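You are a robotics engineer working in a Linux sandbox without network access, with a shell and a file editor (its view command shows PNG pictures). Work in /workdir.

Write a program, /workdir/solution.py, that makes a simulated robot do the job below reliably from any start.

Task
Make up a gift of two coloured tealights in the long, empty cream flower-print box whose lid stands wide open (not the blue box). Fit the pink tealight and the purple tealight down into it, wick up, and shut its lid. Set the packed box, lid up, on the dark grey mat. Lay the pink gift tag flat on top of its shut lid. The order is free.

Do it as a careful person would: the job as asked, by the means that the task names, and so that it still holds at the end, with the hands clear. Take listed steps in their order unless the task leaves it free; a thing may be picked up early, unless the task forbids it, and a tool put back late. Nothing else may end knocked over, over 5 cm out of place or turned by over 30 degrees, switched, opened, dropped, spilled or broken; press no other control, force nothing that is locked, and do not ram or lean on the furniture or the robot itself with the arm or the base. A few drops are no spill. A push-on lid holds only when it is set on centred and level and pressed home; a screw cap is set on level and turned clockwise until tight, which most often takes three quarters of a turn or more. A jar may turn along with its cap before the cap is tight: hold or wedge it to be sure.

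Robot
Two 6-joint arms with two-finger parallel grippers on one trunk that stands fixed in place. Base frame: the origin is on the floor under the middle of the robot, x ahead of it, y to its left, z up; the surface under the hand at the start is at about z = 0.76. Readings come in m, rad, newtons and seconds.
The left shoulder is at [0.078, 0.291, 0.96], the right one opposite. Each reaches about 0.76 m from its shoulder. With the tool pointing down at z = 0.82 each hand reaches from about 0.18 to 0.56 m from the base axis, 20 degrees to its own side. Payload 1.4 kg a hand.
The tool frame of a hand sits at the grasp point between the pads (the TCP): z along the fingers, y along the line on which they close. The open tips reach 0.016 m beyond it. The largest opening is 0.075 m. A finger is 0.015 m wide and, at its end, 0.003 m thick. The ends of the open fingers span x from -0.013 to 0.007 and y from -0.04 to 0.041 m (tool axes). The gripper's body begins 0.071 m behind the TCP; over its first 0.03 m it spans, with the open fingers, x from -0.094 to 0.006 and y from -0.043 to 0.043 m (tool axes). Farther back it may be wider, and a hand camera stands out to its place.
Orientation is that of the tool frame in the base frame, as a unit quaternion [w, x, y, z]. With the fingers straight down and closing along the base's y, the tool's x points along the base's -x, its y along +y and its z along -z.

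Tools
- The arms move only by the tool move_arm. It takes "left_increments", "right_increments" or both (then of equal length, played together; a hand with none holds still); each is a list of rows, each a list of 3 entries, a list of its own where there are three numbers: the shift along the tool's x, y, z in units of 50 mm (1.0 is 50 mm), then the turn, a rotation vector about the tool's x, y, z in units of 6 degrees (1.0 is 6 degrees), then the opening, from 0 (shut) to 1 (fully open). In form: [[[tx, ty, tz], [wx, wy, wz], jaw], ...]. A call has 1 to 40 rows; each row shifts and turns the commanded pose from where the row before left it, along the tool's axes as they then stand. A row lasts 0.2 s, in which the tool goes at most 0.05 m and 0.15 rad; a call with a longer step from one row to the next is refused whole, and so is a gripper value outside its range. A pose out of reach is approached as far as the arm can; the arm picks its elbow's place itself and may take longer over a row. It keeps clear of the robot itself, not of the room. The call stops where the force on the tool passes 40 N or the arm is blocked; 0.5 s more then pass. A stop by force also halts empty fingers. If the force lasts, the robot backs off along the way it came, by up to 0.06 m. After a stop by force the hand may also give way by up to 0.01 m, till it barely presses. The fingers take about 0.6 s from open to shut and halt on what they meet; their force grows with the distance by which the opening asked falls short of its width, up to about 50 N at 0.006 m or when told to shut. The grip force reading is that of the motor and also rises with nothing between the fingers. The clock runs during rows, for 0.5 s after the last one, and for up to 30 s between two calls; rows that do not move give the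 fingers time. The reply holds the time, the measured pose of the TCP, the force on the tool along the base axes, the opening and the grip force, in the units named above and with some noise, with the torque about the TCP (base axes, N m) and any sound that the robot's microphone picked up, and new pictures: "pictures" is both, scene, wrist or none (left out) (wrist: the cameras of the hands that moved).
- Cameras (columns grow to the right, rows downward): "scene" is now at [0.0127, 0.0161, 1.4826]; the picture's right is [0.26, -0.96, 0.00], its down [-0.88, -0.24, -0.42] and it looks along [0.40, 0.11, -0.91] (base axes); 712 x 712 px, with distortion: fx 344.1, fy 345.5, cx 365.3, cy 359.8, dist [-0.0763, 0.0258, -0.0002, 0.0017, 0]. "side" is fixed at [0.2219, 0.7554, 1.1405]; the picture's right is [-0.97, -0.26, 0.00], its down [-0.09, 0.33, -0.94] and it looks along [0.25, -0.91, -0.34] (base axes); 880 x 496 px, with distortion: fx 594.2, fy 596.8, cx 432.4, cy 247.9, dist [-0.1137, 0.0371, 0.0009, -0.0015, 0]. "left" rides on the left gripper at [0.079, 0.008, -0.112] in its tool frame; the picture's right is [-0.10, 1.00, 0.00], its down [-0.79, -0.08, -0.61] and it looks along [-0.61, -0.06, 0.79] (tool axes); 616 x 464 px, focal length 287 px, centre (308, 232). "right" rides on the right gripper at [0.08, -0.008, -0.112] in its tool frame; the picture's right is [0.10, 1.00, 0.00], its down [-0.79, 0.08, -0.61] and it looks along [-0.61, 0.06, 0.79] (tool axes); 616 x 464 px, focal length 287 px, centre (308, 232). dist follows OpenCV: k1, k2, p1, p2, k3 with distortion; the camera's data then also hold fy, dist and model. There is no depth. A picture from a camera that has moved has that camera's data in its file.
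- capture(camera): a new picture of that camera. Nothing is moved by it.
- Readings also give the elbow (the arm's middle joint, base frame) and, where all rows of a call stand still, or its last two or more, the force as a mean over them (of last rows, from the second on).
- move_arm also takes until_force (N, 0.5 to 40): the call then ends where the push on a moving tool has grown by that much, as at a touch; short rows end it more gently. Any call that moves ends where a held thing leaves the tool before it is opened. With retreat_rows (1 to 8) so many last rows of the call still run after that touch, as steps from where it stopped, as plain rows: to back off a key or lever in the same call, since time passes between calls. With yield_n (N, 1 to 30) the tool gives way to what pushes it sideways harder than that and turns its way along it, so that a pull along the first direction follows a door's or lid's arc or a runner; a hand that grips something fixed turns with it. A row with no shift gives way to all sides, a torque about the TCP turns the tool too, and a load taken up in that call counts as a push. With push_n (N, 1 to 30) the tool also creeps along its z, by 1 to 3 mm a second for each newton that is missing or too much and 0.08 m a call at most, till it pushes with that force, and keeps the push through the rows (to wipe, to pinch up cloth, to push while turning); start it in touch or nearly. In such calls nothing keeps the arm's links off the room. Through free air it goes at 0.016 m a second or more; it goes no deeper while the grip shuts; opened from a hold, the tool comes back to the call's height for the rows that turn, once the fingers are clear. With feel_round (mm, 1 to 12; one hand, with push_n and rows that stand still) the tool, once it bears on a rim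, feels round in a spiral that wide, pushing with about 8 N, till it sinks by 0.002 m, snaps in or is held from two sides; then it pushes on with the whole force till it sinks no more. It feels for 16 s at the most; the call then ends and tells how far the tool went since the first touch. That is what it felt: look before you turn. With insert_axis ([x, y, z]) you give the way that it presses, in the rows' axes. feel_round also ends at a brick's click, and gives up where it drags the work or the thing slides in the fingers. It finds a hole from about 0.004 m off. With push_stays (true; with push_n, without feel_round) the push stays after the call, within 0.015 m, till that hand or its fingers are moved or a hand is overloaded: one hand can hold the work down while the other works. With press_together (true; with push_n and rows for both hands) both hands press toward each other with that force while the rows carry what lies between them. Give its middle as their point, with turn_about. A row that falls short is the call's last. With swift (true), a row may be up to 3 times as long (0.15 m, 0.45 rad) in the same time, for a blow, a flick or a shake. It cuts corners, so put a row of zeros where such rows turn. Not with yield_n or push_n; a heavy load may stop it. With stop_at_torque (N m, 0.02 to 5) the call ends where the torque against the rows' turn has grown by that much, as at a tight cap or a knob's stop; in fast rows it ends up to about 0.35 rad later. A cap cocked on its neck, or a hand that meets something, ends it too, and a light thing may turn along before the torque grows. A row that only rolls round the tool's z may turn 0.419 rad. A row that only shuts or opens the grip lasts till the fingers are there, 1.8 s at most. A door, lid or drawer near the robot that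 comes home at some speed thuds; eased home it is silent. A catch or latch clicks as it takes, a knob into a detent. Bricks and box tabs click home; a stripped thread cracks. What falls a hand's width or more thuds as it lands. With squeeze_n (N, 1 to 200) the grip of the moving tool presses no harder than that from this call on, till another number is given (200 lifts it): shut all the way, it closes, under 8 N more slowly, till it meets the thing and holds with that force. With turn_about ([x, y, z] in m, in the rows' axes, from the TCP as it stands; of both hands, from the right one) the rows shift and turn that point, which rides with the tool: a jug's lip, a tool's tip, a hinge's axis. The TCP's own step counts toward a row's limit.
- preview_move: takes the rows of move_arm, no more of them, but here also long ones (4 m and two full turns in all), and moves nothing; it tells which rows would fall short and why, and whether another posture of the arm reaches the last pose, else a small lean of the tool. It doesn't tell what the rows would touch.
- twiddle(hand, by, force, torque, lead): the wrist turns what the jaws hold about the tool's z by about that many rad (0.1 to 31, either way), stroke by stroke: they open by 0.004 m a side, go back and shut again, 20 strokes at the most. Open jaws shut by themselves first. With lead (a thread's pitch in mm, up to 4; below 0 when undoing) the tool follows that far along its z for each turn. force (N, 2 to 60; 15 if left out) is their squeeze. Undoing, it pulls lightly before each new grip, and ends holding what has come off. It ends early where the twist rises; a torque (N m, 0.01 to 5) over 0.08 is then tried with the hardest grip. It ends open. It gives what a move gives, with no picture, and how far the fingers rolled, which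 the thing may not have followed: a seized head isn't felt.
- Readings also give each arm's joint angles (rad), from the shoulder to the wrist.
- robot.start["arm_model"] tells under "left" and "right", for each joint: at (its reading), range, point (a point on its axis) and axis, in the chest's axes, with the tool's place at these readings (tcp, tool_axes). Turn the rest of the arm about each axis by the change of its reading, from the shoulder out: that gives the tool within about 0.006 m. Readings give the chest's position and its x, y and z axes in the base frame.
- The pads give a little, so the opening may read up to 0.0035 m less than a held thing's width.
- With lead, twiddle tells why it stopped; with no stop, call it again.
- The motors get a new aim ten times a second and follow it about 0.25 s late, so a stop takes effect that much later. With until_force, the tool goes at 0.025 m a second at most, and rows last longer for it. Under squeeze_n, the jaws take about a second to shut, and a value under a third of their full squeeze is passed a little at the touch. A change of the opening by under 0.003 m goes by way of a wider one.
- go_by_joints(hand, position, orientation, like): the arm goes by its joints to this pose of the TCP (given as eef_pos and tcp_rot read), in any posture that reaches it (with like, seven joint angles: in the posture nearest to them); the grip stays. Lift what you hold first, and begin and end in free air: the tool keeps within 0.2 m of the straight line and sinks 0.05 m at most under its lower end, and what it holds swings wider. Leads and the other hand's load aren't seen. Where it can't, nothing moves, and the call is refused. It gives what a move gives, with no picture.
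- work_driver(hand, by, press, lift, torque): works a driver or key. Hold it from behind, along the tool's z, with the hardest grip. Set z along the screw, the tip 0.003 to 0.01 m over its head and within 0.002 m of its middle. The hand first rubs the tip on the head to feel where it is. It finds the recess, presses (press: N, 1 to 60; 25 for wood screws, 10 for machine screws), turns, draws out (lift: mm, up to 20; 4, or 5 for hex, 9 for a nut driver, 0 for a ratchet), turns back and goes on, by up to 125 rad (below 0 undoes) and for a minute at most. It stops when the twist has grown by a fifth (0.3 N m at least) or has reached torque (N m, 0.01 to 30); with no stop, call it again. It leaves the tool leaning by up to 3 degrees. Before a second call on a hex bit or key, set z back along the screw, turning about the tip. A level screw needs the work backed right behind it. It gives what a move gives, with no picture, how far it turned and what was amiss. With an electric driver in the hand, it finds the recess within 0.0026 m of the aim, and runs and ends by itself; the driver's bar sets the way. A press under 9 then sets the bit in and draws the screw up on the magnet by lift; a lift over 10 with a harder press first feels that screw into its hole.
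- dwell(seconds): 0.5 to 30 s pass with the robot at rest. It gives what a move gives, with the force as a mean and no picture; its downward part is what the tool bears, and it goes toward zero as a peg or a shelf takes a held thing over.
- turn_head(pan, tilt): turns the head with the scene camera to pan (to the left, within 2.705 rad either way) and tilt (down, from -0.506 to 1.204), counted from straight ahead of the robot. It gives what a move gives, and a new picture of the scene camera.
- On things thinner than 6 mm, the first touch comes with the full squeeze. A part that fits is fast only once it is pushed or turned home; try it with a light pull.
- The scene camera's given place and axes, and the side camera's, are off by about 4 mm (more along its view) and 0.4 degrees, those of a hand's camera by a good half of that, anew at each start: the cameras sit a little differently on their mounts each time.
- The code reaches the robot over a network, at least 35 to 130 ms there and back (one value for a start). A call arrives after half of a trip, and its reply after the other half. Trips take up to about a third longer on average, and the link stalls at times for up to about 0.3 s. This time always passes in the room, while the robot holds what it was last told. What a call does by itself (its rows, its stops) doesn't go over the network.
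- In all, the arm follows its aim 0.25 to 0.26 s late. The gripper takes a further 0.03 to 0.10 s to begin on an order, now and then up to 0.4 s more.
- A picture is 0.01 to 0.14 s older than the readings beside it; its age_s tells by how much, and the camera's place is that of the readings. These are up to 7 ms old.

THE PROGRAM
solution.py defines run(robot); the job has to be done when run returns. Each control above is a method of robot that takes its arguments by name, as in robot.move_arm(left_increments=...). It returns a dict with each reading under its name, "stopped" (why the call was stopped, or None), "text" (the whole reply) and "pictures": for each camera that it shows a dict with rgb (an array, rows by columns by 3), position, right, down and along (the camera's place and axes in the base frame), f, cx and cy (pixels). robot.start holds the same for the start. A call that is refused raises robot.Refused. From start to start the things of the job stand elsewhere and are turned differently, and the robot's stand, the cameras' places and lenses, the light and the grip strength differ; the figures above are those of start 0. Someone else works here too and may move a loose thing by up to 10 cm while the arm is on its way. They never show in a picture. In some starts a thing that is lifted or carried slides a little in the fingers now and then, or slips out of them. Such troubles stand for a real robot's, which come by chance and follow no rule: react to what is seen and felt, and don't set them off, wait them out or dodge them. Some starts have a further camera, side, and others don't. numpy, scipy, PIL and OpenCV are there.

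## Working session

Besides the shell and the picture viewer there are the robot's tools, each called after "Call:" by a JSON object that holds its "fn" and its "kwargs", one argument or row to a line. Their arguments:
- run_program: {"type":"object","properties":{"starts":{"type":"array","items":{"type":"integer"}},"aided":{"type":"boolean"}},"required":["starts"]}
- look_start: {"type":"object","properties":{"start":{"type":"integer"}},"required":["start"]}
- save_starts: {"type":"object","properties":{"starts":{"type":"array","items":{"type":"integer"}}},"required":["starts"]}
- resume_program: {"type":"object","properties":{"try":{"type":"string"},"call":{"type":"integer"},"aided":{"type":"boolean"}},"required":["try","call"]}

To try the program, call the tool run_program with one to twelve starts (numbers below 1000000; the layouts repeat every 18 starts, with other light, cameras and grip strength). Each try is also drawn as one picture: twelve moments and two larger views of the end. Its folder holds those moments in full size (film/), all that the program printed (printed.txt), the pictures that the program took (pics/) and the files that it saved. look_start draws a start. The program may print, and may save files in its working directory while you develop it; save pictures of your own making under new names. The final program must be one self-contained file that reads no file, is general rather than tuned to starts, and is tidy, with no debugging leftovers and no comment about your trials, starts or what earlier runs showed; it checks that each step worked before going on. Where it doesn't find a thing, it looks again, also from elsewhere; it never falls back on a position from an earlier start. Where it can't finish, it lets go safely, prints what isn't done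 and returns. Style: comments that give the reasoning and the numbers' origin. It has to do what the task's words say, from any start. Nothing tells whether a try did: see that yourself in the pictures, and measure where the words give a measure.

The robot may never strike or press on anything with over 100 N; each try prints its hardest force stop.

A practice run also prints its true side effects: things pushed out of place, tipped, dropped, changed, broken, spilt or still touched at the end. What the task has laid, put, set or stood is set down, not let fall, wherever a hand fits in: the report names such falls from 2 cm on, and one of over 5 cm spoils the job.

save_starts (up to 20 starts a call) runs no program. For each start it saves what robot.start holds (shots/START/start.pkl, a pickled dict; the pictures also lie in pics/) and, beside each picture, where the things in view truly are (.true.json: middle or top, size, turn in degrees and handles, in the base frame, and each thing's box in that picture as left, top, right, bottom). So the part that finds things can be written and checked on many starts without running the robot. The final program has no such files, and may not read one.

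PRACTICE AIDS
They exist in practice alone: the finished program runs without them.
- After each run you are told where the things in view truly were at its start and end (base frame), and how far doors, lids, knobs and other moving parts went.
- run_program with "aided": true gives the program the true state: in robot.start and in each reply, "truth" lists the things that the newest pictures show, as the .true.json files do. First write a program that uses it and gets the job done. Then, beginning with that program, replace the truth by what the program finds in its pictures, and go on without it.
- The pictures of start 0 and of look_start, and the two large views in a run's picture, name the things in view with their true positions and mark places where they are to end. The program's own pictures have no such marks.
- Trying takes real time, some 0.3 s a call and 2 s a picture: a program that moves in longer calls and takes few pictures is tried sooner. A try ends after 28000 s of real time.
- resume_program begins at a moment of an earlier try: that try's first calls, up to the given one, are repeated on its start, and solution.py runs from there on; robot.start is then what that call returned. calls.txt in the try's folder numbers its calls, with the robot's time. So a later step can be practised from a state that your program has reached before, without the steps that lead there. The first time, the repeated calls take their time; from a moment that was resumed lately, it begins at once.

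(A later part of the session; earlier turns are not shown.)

```bash
cd /workdir && cut -c1-190 runs/018_start4/out.txt | grep -v "fit .* scene .*s0 \|search" | head -210
```

```text
== survey [] call 0 t=0
   1 line l to [152.3 553.7 976. ] err [-2.1  0.9  0.9] rot [ 0.1  0.9 -0.1] f [1.2, 2.0, 1.0] w 0.0749
   2 line r to [ 152.3 -553.7  976. ] err [0.8 0.  0.1] rot [ 0.  -0.2  0.4] f [0.4, 0.5, 2.7] w 0.075
      fit 3 scene tag 1.00/44 s1 d [ 2.6 -0.5 -1.3] at [ 247.6 -103.   761.2] tilt 0.7 yaw 150.1 truth-est [-1.6 -7.  -1.2] tilt 0
      fit 3 scene purple 1.00/32 s1 d [ 1.3  1.  -0.9] at [551.3 258.5 761.6] tilt 1.3 truth-est [-2.3 -9.5 -1.6] tilt 0
== calibrate ['left'] call 3 t=12
   4 grip (0.075,) -> 0.0749
      fit 5 left fingers 1.00/72 s0
   6 line l to [219.   -2.  928.5] err [ 0.4 -0.3 -0.5] rot [-0.2 -0.1 -0.2] f [1.4, -3.2, 1.8] w 0.0749
      fit 7 left mat* 1.00/112 s1 d [-0.5 -1.6  0. ] at [312.2  50.5 760.1] tilt 0.0 yaw 80.8 truth-est [-2.2 -6.5 -0.1] tilt 0
      fit 7 left box 1.00/97 s1 d [-0.3 -0.1  1.7] at [488.1  62.9 764.4] tilt 0.6 yaw -80.9 lid 121 truth-est [-3.1 -7.9  0.6] tilt 0
      fit 7 left pink 1.00/32 s1 d [-0.7 -0.1  1.5] at [473.4 -64.4 763.4] tilt 2.1 truth-est [-4.4 -6.6  1.6] tilt 0
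      fit 7 left purple 1.00/32 s1 d [ 1.3  0.6 -1.9] at [553.  257.8 759.7] tilt 2.3 truth-est [-4.  -8.8  0.3] tilt 0
   9 line l to [273.2  29.3 884. ] err [1.8 0.3 0. ] rot [ 0.2 -0.3  0.1] f [1.2, -4.2, -0.6] w 0.0749
      fit 10 left mat 0.92/101 s6 d [ 1.  -1.7 -0. ] at [314.   48.9 760. ] tilt 0.1 yaw 80.8 truth-est [-4.  -4.9  0. ] tilt 0
   11 line l to [264.7  79.8 880. ] err [1.  0.7 0.8] rot [ 0.2 -0.4 -0.1] f [0.8, -3.1, 0.0] w 0.0749
      fit 12 left mat* 1.00/112 s4 d [-2.   1.1  0. ] at [312.  50. 760.] tilt 0.1 yaw 80.9 truth-est [-2. -6.  0.] tilt 0
      fit 12 left box 0.92/99 s1 d [0.2 0.2 0.1] at [487.7  62.8 764.7] tilt 0.7 yaw -81.0 lid 121 truth-est [-2.7 -7.8  0.3] tilt 0
      fit 12 left tag 1.00/44 s0 d [ 0.4 -0.3 -1.5] at [ 249.  -104.8  760. ] tilt 0.4 yaw 150.3 truth-est [-3.  -5.2 -0. ] tilt 0
      fit 12 left pink 1.00/32 s1 d [-0.1  0.1  0.1] at [472.3 -64.3 763.9] tilt 2.6 truth-est [-3.3 -6.7  1.1] tilt 0
      fit 12 left purple 1.00/24 s2 d [ 1.4  2.  -1.1] at [553.  259.5 758.4] tilt 2.2 truth-est [ -4.  -10.5   1.6] tilt 0
== calibrate ['right'] call 12 t=42
   13 line l to [152.3 553.7 976. ] err [-0.8  0.7 -2.5] rot [-0.2  0.1  0.3] f [2.0, 1.8, 0.8] w 0.0749
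   14 grip (0.075,) -> 0.075
      fit 15 right fingers 0.74/72 s2
   16 line r to [264.   78.7 880. ] err [-1.9 -1.7  0.4] rot [-0.1  0.6  0.1] f [-0.7, -3.6, -0.1] w 0.075
      fit 17 right mat* 1.00/112 s11 d [-3.1 -2.4 -0. ] at [308.8  48.6 760. ] tilt 0.1 yaw 80.7 truth-est [ 1.2 -4.6 -0. ] tilt 0
      fit 17 right box 0.98/82 s0 d [-0.1 -0.1  0. ] at [484.4  60.2 764.8] tilt 0.6 yaw -81.2 lid 121 truth-est [ 0.6 -5.2  0.2] tilt 0
      fit 17 right tag 0.98/43 s0 d [-0. -0. -0.] at [ 245.2 -106.3  760. ] tilt 0.4 yaw 150.1 truth-est [ 0.8 -3.7  0. ] tilt 0
      fit 17 right pink 0.97/32 s0 d [ 0.2 -0.  -0.1] at [468.5 -66.4 764.1] tilt 2.6 truth-est [ 0.5 -4.6  0.9] tilt 0
      fit 17 right purple 1.00/32 s0 d [ 0.3  0.1 -0.1] at [550.3 256.1 758.6] tilt 2.3 truth-est [-1.3 -7.1  1.4] tilt 0
   19 line r to [266.4  51.  884. ] err [ 0.8  0.5 -1.7] rot [-0.3 -0.4 -0.5] f [2.6, 3.2, -0.9] w 0.075
      fit 20 right mat 0.88/109 s5 d [-0.9 -0.5  0. ] at [308.  48. 760.] tilt 0.1 yaw 80.7 truth-est [ 2. -4. -0.] tilt 0
      fit 20 right tag 1.00/28 s0 d [-0.1  0.2  0.1] at [ 244.2 -106.6  760.2] tilt 0.4 yaw 149.9 truth-est [ 1.8 -3.4 -0.2] tilt 0
   21 line r to [257.9 -42.7 928.5] err [0.7 0.6 1.7] rot [ 0.6 -0.2  0.2] f [2.0, 1.9, 1.3] w 0.075
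      fit 22 right mat* 1.00/112 s2 d [0.3 0.4 0. ] at [308.3  48.5 760. ] tilt 0.1 yaw 80.7 truth-est [ 1.7 -4.5 -0. ] tilt 0
      fit 22 right box 0.95/118 s0 d [ 0.1 -0.1  0. ] at [484.   60.  764.7] tilt 0.5 yaw -81.1 lid 121 truth-est [ 1.  -5.   0.3] tilt 0
      fit 22 right pink 1.00/32 s1 d [-0.2 -0.   0.1] at [467.8 -66.5 763.9] tilt 2.5 truth-est [ 1.2 -4.5  1.1] tilt 0
== survey [] call 22 t=78
   23 line r to [ 152.3 -553.7  976. ] err [ 2.   0.1 -1. ] rot [0.3 0.3 0. ] f [-1.5, 6.1, -4.0] w 0.075
== set_box [] call 24 t=86
== take left box lean 15 at [-80.5  -1.7  22.5] call 24
   25 line l to [470.4 139.4 846.9] err [-0.6 -1.4  0.5] rot [ 0.1  0.  -0.1] f [-5.9, 2.5, 0.1] w 0.0211
      fit 26 left box 0.82/186 s2 d [ 0.9 -0.2  0. ] at [485.2  59.9 764.6] tilt 0.3 yaw -81.1 lid 121 truth-est [-0.2 -4.9  0.4] tilt 0
      fit 26 left purple 1.00/32 s3 d [-0.8 -0.5  0.4] at [550.2 255.2 758.7] tilt 2.3 truth-est [-1.2 -6.2  1.3] tilt 0
   27 line l to [471.1 138.8 808.9] err [-0.   0.7  0.2] rot [-0.2  0.1 -0.1] f [4.2, -1.8, 1.0] w 0.0211
      fit 28 left box 0.78/145 s1 d [-0.   0.1 -0. ] at [484.9  59.6 764.5] tilt 0.4 yaw -81.3 lid 121 truth-est [ 0.1 -4.6  0.5] tilt 0
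      fit 28 left purple 1.00/25 s1 d [ 0.1  0.1 -0. ] at [550.3 255.5 758.6] tilt 2.2 truth-est [-1.3 -6.5  1.4] tilt 0
   29 line l to [471.1 139.  786.8] err [-1.   0.2  0.3] rot [-0.1 -0.1  0.1] f [-1.0, -0.2, 2.2] w 0.0211
   30 grip (0,) -> 0.0006
   31 line l to [471.1 139.  816.8] err [-1.1  0.4 -3.8] rot [ 0.2  0.1 -0.1] f [-0.4, -0.5, -2.9] w 0.0006
      fit 32 left box 0.96/78 s0 d [0.3 0.  0.6] at [485.3  60.3 792.8] tilt 0.8 yaw -81.4 lid 122 truth-est [-0.3 -5.3 -0.8] tilt 0
      fit 32 left purple 1.00/32 s1 d [-0.2 -0.2  0.1] at [550.1 255.3 758.7] tilt 2.2 truth-est [-1.1 -6.3  1.3] tilt 0
== put left box call 32
   34 line l to [389.1  38.6 819.2] err [0.2 1.5 0.1] rot [0.1 0.2 0.3] f [3.6, -2.9, -2.1] w 0.0006
      fit 35 left box 0.90/78 s0 d [-0.2 -1.2  0.2] at [309.   48.3 799.7] tilt 0.5 yaw 170.8 lid 122 truth-est [ 3.  -0.3 -0.7] tilt 1
      fit 35 left mat 0.97/60 s18 d [-0.2 -0.3  0. ] at [308.8  48.  760.1] tilt 0.1 yaw 80.6 truth-est [ 1.2 -4.  -0.1] tilt 0
      fit 35 left tag 1.00/19 s0 d [0.  0.  0.1] at [ 244.9 -106.5  760.2] tilt 0.4 yaw 149.9 truth-est [ 1.1 -3.5 -0.2] tilt 0
      fit 35 left pink 0.97/32 s2 d [-0.5  0.   0.3] at [467.9 -67.1 763.9] tilt 2.6 truth-est [ 1.1 -3.9  1.1] tilt 0
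   36 line l to [388.8  39.4 799. ] err [-1.  -0.6  1.5] rot [ 0.  -0.1 -0.3] f [0.6, -0.1, 1.6] w 0.0006
      fit 37 left box 0.94/77 s0 d [-0.1 -0.4 -0.5] at [307.6  47.3 780. ] tilt 0.3 yaw 170.4 lid 121 truth-est [ 1.4 -2.3  1. ] tilt 1
      fit 37 left mat 0.98/47 s1 d [-0.1  0.   0. ] at [308.6  48.  760.1] tilt 0.1 yaw 80.6 truth-est [ 1.4 -4.  -0.1] tilt 0
      fit 37 left tag 1.00/16 s0 d [ 0.  -0.1 -0.1] at [ 244.7 -106.7  760.1] tilt 0.2 yaw 149.9 truth-est [ 1.3 -3.3 -0.1] tilt 0
      fit 37 left pink 1.00/32 s2 d [ 0.   0.1 -0. ] at [468.  -67.1 763.8] tilt 2.8 truth-est [ 1.  -3.9  1.2] tilt 0
   38 line l to [388.7  39.6 788.7] err [-0.6 -0.  -0.6] rot [0.2 0.1 0.1] f [-0.2, 0.4, 1.5] w 0.0006
== release ['left'] call 38 t=120
   39 grip (0.018,) -> 0.0187
   40 line l to [389.2  39.5 837.9] err [-0.4 -1.3 -2.1] rot [0.  0.2 0. ] f [-2.4, 1.9, -3.4] w 0.0187
== survey [] call 40 t=124
   42 line l to [152.3 553.7 976. ] err [ 0.8 -0.4 -0.6] rot [-0.1 -0.5 -0.2] f [2.2, 3.0, 0.1] w 0.0187
      fit 43 scene box 0.97/244 s1 d [-0.1  1.5  0.4] at [307.9  49.3 768.1] tilt 0.8 yaw 170.8 lid 122 truth-est [ 2.1 -3.3  0.9] tilt 0
== pack ['pink'] call 43 t=136
== take right pink lean 15 at [-3.1  0.  22.5] call 43
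   44 line r to [466.6 -70.3 846.2] err [ 2.  -0.5  1.6] rot [-0.  -0.4 -0.1] f [1.8, 0.4, 1.9] w 0.0541
      fit 45 right mat 0.95/22 s2 d [-0.1 -0.1 -0.1] at [308.5  47.3 760.1] tilt 0.2 yaw 80.5 truth-est [ 1.5 -3.3 -0.1] tilt 0
      fit 45 right box 0.76/108 s1 d [-0.2  0.2  0.3] at [307.6  49.5 768.3] tilt 1.2 yaw 170.8 lid 123 truth-est [ 2.4 -3.5  0.7] tilt 0
      fit 45 right pink 0.00/32 s0 d [0. 0. 0.] at [467.8 -67.6 763.8] tilt 2.8 truth-est [51.2 81.6  1.2] tilt 0 BAD
PRINT Starting afresh: the pink is not where it was
== survey [] call 45 t=144
   46 line r to [ 152.3 -553.7  976. ] err [ 0.5 -0.5 -0. ] rot [0.1 0.2 0.1] f [2.2, -3.3, 0.9] w 0.0541
== pack ['pink'] call 47 t=151
== take right pink lean 25 at [-4.9  0.  21.5] call 47
   48 line r to [516.8  13.7 843.4] err [ 0.8 -1.1 -0.2] rot [-0.  0.  0.] f [6.2, 3.9, 2.0] w 0.0541
      fit 49 right box 0.92/13 s4 d [ 0.2 -0.1 -0.6] at [307.8  49.4 767.8] tilt 1.4 yaw 170.6 lid 123 truth-est [ 2.2 -3.4  1.2] tilt 0
      fit 49 right pink 1.00/32 s3 d [-1.7 -0.1  2.2] at [518.   16.9 764.1] tilt 2.3 truth-est [ 1.  -2.9  0.9] tilt 0
   50 line r to [515.2  14.  807.8] err [ 0.  -1.3 -0.1] rot [ 0.1 -0.1 -0. ] f [1.2, 0.1, 1.9] w 0.0541
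      fit 51 right pink 0.97/32 s2 d [-0.2 -0.1  0.2] at [517.8  16.8 764.3] tilt 2.9 truth-est [ 1.2 -2.8  0.7] tilt 0
   52 line r to [515.1  14.1 808. ] err [-0.7  0.1 -1.6] rot [-0.2 -0.1  0.1] f [-10.7, -8.6, 0.2] w 0.0541
   53 line r to [515.1  14.1 808. ] err [ 0.2  1.4 -0.3] rot [-0.1 -0.1  0.2] f [-6.5, -5.5, -0.7] w 0.0541
   54 line r to [515.1  14.1 786. ] err [-0.  0.  3.] rot [-0.1 -0.   0.2] f [-0.6, 1.1, 2.0] w 0.0541
   55 grip (0,) -> 0.0349
   56 line r to [515.1  14.1 816. ] err [-1.9 -0.9 -7.3] rot [-0.4  0.7  0.1] f [1.9, 1.6, -2.1] w 0.0349
PRINT Starting afresh: the pink is not seen in the hand
   58 line r to [515.1  14.1 816. ] err [-1.6 -0.9 -5.5] rot [-0.2  0.4 -0. ] f [4.7, 3.0, 1.0] w 0.0349
   59 line r to [515.1  14.1 786. ] err [1.3 1.7 3.2] rot [ 0.3 -0.5  0. ] f [6.3, 4.5, -0.1] w 0.0349
== release ['right'] call 59 t=175
   60 grip (0.0465,) -> 0.0459
   61 line r to [502.6   0.9 834.5] err [0.5 1.8 2. ] rot [ 0.1 -0.3 -0.1] f [4.8, 3.6, -1.2] w 0.0459
== survey [] call 61 t=178
   62 line r to [ 152.3 -553.7  976. ] err [-0.   0.2 -1.5] rot [ 0.5 -0.3  0.1] f [1.6, -0.2, -0.3] w 0.0459
      fit 63 scene pink* 1.00/32 s1 d [-2.4  0.6 -2.1] at [517.9  20.3 767.3] tilt 1.8 truth-est [ 2.1 -3.3 -2.3] tilt 0
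== pack ['pink'] call 63 t=186
== take left pink lean 25 at [-4.9  0.  21.5] call 63
   64 line l to [516.   25.  848.8] err [-0.9  1.3  0.4] rot [0.2 0.1 0.1] f [-5.5, 3.2, 1.5] w 0.0546
      fit 65 left pink* 1.00/32 s5 d [ 0.8  0.4 -1.7] at [518.7  20.7 765.7] tilt 2.4 truth-est [ 1.3 -3.7 -0.7] tilt 0
   66 line l to [517.   24.5 809.3] err [ 1.3  0.  -0.5] rot [-0.4 -0.2 -0.1] f [-8.3, 4.5, 0.2] w 0.0546
      fit 67 left pink 0.94/32 s2 d [-0.   0.1 -0. ] at [518.7  20.8 765.7] tilt 2.9 truth-est [ 1.3 -3.8 -0.7] tilt 0
   68 line l to [517.   24.3 809.4] err [ 1.3 -0.3 -0.9] rot [ 0.  -0.2  0. ] f [2.1, -1.1, 0.0] w 0.0546
   69 line l to [517.   24.3 809.4] err [-0.9  0.3 -0.9] rot [ 0.2  0.2 -0. ] f [8.8, -4.5, -2.2] w 0.0546
   70 line l to [517.   24.3 787.4] err [-1.4  0.2  0.5] rot [ 0.2  0.2 -0.2] f [-3.9, 3.2, 2.0] w 0.0546
   71 grip (0,) -> 0.0352
   72 line l to [517.   24.3 817.4] err [-1.1  1.1 -5.7] rot [ 0.4  0.5 -0. ] f [-1.0, -0.5, -2.0] w 0.0352
      fit 73 left pink 1.00/10 s1 d [-0.2 -0.1  0.2] at [517.9  20.9 793. ] tilt 3.6 truth-est [ 0.1 -4.9 -2. ] tilt 1
== put left pink call 73
PRINT Starting afresh: the pink cannot be put down as it is held
   74 line l to [517.   24.3 817.4] err [ 1.4 -0.7  2.7] rot [-0.2 -0.4 -0. ] f [4.0, -2.8, -0.9] w 0.0352
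   75 line l to [517.   24.3 787.4] err [ 0.3 -0.5  5.5] rot [-0.4 -0.3 -0.1] f [-0.3, 0.0, 1.3] w 0.0352
== release ['left'] call 75 t=211
   76 grip (0.0465,) -> 0.0462
   77 line l to [507.8  41.2 836.5] err [-0.5  0.4 -2.9] rot [-0.   0.2  0.3] f [7.0, -2.7, -0.9] w 0.0462
== survey [] call 77 t=214
   78 line l to [152.3 553.7 976. ] err [-0.6 -0.3 -0.3] rot [-0.3 -0.  -0.1] f [1.7, 4.6, 1.7] w 0.0462
      fit 79 scene pink* 1.00/32 s4 d [-3.8 -1.1 -3.5] at [515.7  17.9 770.7] tilt 3.0 truth-est [ 4.3 -3.9 -5.7] tilt 0
== pack ['pink'] call 79 t=221
== take right pink lean 25 at [-4.9  0.  21.5] call 79
   80 line r to [513.   13.6 852.1] err [ 0.4 -1.3 -1.6] rot [-0.   0.  -0.1] f [-10.7, -6.8, -1.2] w 0.0544
      fit 81 right box 0.82/22 s2 d [ 0.  -0.   0.1] at [309.1  49.3 768. ] tilt 1.5 yaw 170.6 lid 123 truth-est [ 0.9 -3.3  1. ] tilt 0
      fit 81 right pink 0.97/32 s11 d [ 3.1 -0.7 -5.3] at [518.8  17.3 765.4] tilt 1.7 truth-est [ 1.2 -3.3 -0.4] tilt 0
   82 line r to [515.9  14.1 809. ] err [ 3.2 -0.2  3.6] rot [ 0.4 -0.4 -0.1] f [-6.9, -5.1, 0.0] w 0.0544
      fit 83 right pink 1.00/32 s3 d [ 0.  -0.2 -0.1] at [518.8  17.1 765.3] tilt 2.1 truth-est [ 1.2 -3.1 -0.3] tilt 0
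   84 line r to [516.   14.2 809. ] err [ 0.8 -0.5  2.1] rot [ 0.3 -0.3 -0.1] f [-5.6, -3.8, 1.8] w 0.0544
   85 line r to [516.   14.2 809. ] err [-1.4  0.  -1.2] rot [-0.3  0.1  0. ] f [-10.1, -6.9, -0.1] w 0.0544
   86 line r to [516.   14.2 787. ] err [-1.2  0.8 -0.3] rot [-0.2  0.4  0.3] f [-1.1, -0.4, 2.4] w 0.0544
   87 grip (0,) -> 0.0349
   88 line r to [516.   14.2 817. ] err [-1.2 -0.8 -6.5] rot [-0.3  0.5 -0.2] f [3.3, 1.9, -2.1] w 0.0349
      fit 89 right pink 1.00/10 s0 d [-0.4 -0.2  0.1] at [517.2  16.2 791. ] tilt 3.1 truth-est [-1.2 -1.2 -2. ] tilt 1
== put right pink call 89
   90 line r to [349.7  14.7 837.6] err [ 1.2  0.4 -0.1] rot [-0.3 -0.1 -0.1] f [4.0, 3.4, -1.4] w 0.0349
PRINT Starting afresh: the pink is not seen in the hand
PRINT Not done: packing the pink tealight; packing the purple tealight; shutting the lid; laying the tag on the lid
END t=249 cpu=19
```

```bash
cd /workdir && cat build.sh && wc -l src/*.py dev/*.py && cat src/a_geometry.py
```

```text
#!/bin/sh
cd /workdir; cat src/a_geometry.py src/b_vision.py src/c_motion.py src/d_job.py > solution.py
[ "$1" = final ] || cat dev/tail.py >> solution.py
python3 -m py_compile solution.py && wc -l solution.py
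   182 src/a_geometry.py
   515 src/b_vision.py
   245 src/c_motion.py
   463 src/d_job.py
    22 dev/cal.py
    39 dev/ch.py
    39 dev/col.py
    22 dev/e1.py
    28 dev/e10.py
    18 dev/e11.py
    12 dev/e12.py
    16 dev/e13.py
    13 dev/e14.py
     6 dev/e15.py
    12 dev/e16.py
    31 dev/e2.py
    16 dev/e3.py
    28 dev/e4.py
    11 dev/e5.py
    13 dev/e6.py
    30 dev/e7.py
    16 dev/e8.py
    27 dev/e9.py
    11 dev/f1.py
    34 dev/f2.py
     4 dev/f3.py
    36 dev/fitkin.py
    24 dev/geo.py
    17 dev/kin0.py
    13 dev/layouts.py
    50 dev/lib0.py
    34 dev/lib1.py
    40 dev/lib2.py
     8 dev/lib3.py
    13 dev/mkcal.py
    11 dev/mont.py
    15 dev/off.py
    19 dev/p1.py
    10 dev/p2.py
    20 dev/t.py
    11 dev/t1.py
     9 dev/t2.py
    15 dev/t3.py
    15 dev/t4.py
    53 dev/t5.py
    25 dev/t6.py
    56 dev/tail.py
    88 dev/truepose.py
  2435 total
"""Make up the gift: box on the mat, two tealights in it, lid shut, tag on top.

The order is free, so the open box goes to the mat first. There the hands can stand nearly
upright for the fine work, and the packed box need not be carried.

The arms' readings are some degrees off. One Kalman filter therefore estimates the arms' errors
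together with the places of the things, from the things' edges in every picture. Each step looks
first, acts, and is judged by a new picture; what has slipped or was moved is sought again.

Lengths are in metres and angles in radians. A pose is a 4 x 4 matrix.
"""
import copy
import itertools
import math
from collections import namedtuple

import cv2
import numpy as np

DEG = math.pi / 180
X, Y, Z = np.eye(3)

# Heights and sizes of the things, measured on the desk.
TABLE = 0.760
PAD = 0.005                         # the grid pad's thickness
MAT = (0.125, 0.100, 0.009)
TAG = (0.090, 0.050, 0.001)
BOX = (0.162, 0.040, 0.019)
WALL = 0.001
LID_WIDTH, FLAP = 0.0395, 0.0085    # the tuck flap hangs square from the lid's free edge
HINGE = np.array([0, -0.0195, 0.020])   # box axes: x along it, y to its front, z up from its foot
LID_OPEN, LID_STOP = 122 * DEG, 135 * DEG
LIGHT_RADIUS, LIGHT_HEIGHT = 0.018, 0.015
WAX_RADIUS = 0.0173
LIGHTS = ("pink", "purple")
THINGS = ("mat", "box", "tag") + LIGHTS

# The arms, from robot.start["arm_model"], in the form that has a closed inverse.
SIDES = {"left": 1, "right": -1}
SHOULDER_OUT, UPPER_ARM, WRIST_LINK = 0.020, 0.264, 0.074
FOREARM, FOREARM_BEND = math.hypot(0.060, 0.245), math.atan2(0.060, 0.245)
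WRIST_TO_TCP = np.array([0.044, 0, 0.1663])
JOINT_LOW = np.array([-2.5, -1.536, 0.035, -1.536, -1.535, -2.059])
JOINT_HIGH = np.array([2.5, 2.059, 3.054, 1.536, 1.535, 2.059])
TIP = 0.016                         # the fingertips reach this far beyond the TCP
FULL_OPENING = 0.075
# Round one fingertip, in the tool's axes with y counted from the finger's inner face.
FINGER_CORNERS = ((0.0034, 0.0069, 0.002), (0.0054, 0.0027, TIP), (0.0054, 0, TIP), (-0.0054, 0, TIP),
                  (-0.0107, 0, 0.0105), (-0.0225, 0, -0.004))
# The robot keeps its hand off a chest plate and off the shoulders' posts. These balls (x, y, z in
# the tool's frame, radius) for camera, body and fingers match preview_move to within 0.017 m.
CHEST_FRONT, CHEST_HEIGHT, CHEST_HALF_THICKNESS, POST_RADIUS = 0.138, 0.832, 0.011, 0.031
HAND_BALLS = np.array([(0.09, 0, -0.12, 0.036), (-0.046, 0.017, -0.078, 0.083), (-0.046, -0.017, -0.078, 0.083),
                       (-0.007, 0.033, -0.012, 0.046), (-0.007, -0.033, -0.012, 0.046)])


# ---------------------------------------------------------------------------------------------
# Geometry and kinematics
# ---------------------------------------------------------------------------------------------

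def pose(shift=(0, 0, 0), turn=(0, 0, 0)):
    """The pose with this position and this rotation vector."""
    result = np.eye(4)
    result[:3, :3] = cv2.Rodrigues(np.array(turn, float))[0]
    result[:3, 3] = shift
    return result


def inverse(frame):
    result = np.eye(4)
    result[:3, :3] = frame[:3, :3].T
    result[:3, 3] = -frame[:3, 3] @ frame[:3, :3]
    return result


def apply(frame, points):
    return np.asarray(points, float) @ frame[:3, :3].T + frame[:3, 3]


def shifted(frame, shift):
    """The same axes, moved by a shift in the base frame."""
    result = frame.copy()
    result[:3, 3] += shift
    return result


def turn_of(frame):
    return cv2.Rodrigues(np.ascontiguousarray(frame[:3, :3]))[0].ravel()


def yaw_of(frame):
    return math.atan2(frame[1, 0], frame[0, 0])


def tilt_of(frame):
    return math.acos(min(1.0, max(-1.0, frame[2, 2])))


def wrap(angle, period=2 * math.pi):
    return (angle + period / 2) % period - period / 2


def distance(a, b):
    """Between two poses, seen from above."""
    return math.hypot(*(a[:2, 3] - b[:2, 3]))


def between(start, end, step):
    """Poses on the straight way to end, at most step apart and turning by at most 3 steps each."""
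    shift, turn = end[:3, 3] - start[:3, 3], turn_of(inverse(start) @ end)
    count = math.ceil(max(np.linalg.norm(shift) / step, np.linalg.norm(turn) / (3 * step), 1))
    return [shifted(start @ pose(turn=turn * t), shift * t) for t in np.arange(1, count + 1) / count]


def hand_pose(tip, yaw, lean):
    """The tool with its fingertips' middle at tip.

    At yaw 0 the jaws close along y and the camera is on the side of -x. With a positive lean
    the fingers point away from the camera's side.
    """
    return pose(tip, Z * yaw) @ pose(turn=Y * (math.pi - lean)) @ pose(-Z * TIP)


def shoulder(side):
    return np.array([0.06, 0.3 * SIDES[side], 0.96])


def forward(side, q):
    """The tool's pose at the joint angles swing, shoulder, elbow, pitch, side tilt and roll."""
    slopes = np.array([q[1], q[1] + q[2] - FOREARM_BEND, q[1] + q[2] + q[3]])
    links = np.array([UPPER_ARM, FOREARM, WRIST_LINK])
    wrist = pose((SHOULDER_OUT + links @ np.sin(slopes), 0, links @ np.cos(slopes)), Y * slopes[2])
    hand = pose(turn=X * q[4]) @ pose(turn=Z * q[5]) @ pose(WRIST_TO_TCP)
    return pose(shoulder(side), Z * q[0]) @ wrist @ hand


def backward(side, tool):
    """The joint angles for a tool pose, and how much farther the arm could stretch."""
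    wrist = apply(tool, -WRIST_TO_TCP) - shoulder(side)
    swing = math.atan2(wrist[1], wrist[0])
    axes = pose(turn=-Z * swing) @ tool
    slope = math.atan2(axes[0, 2], axes[2, 2]) % (2 * math.pi)
    out = math.hypot(wrist[0], wrist[1]) - SHOULDER_OUT - WRIST_LINK * math.sin(slope)
    up = wrist[2] - WRIST_LINK * math.cos(slope)
    span = math.hypot(out, up)
    cosine = (span ** 2 - UPPER_ARM ** 2 - FOREARM ** 2) / (2 * UPPER_ARM * FOREARM)
    bend = math.acos(min(1.0, max(-1.0, cosine)))
    lift = math.atan2(out, up) - math.atan2(FOREARM * math.sin(bend),
                                            UPPER_ARM + FOREARM * math.cos(bend))
    elbow = bend + FOREARM_BEND
    q = np.array([swing, lift, elbow, slope - lift - elbow,
                  math.asin(min(1.0, max(-1.0, -axes[1, 2]))), math.atan2(axes[1, 0], axes[1, 1])])
    return q, UPPER_ARM + FOREARM - span


def body_gap(side, q):
    """How far the hand keeps from the robot's own chest and shoulder."""
    centres = apply(forward(side, q), HAND_BALLS[:, :3])
    plate = np.hypot(np.maximum(centres[:, 0] - CHEST_FRONT, 0),
                     np.maximum(np.abs(centres[:, 2] - CHEST_HEIGHT) - CHEST_HALF_THICKNESS, 0))
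    post = np.hypot(*(centres - shoulder(side))[:, :2].T) - POST_RADIUS
    return (np.minimum(plate, post) - HAND_BALLS[:, 3]).min()


def hand_points(opening):
    """Points on the fingers' edges and under the camera, in the tool's frame.

    A finger is a wedge: its back flares by 0.85 and its thickness by 0.3 of the depth from its tip.
    """
    fingers = [(x, sign * (opening / 2 + y), TIP - depth)
               for depth in np.arange(0, 0.07, 0.004) for sign in (1, -1)
               for x in (0.0054, -0.0054 - 0.85 * depth) for y in (0, 0.0027 + 0.3 * depth)]
    camera = [(x, y, z) for x, z in ((0.06, -0.095), (0.08, -0.11), (0.105, -0.13)) for y in (-0.03, 0, 0.03)]
    return np.array(fingers + camera)


def read_pose(reply, side):
    w, *axis = reply[side + "_tcp_rot"]
    size = np.linalg.norm(axis)
    return pose(reply[side + "_eef_pos"], np.array(axis) * 2 * math.atan2(size, w) / max(size, 1e-9))
```

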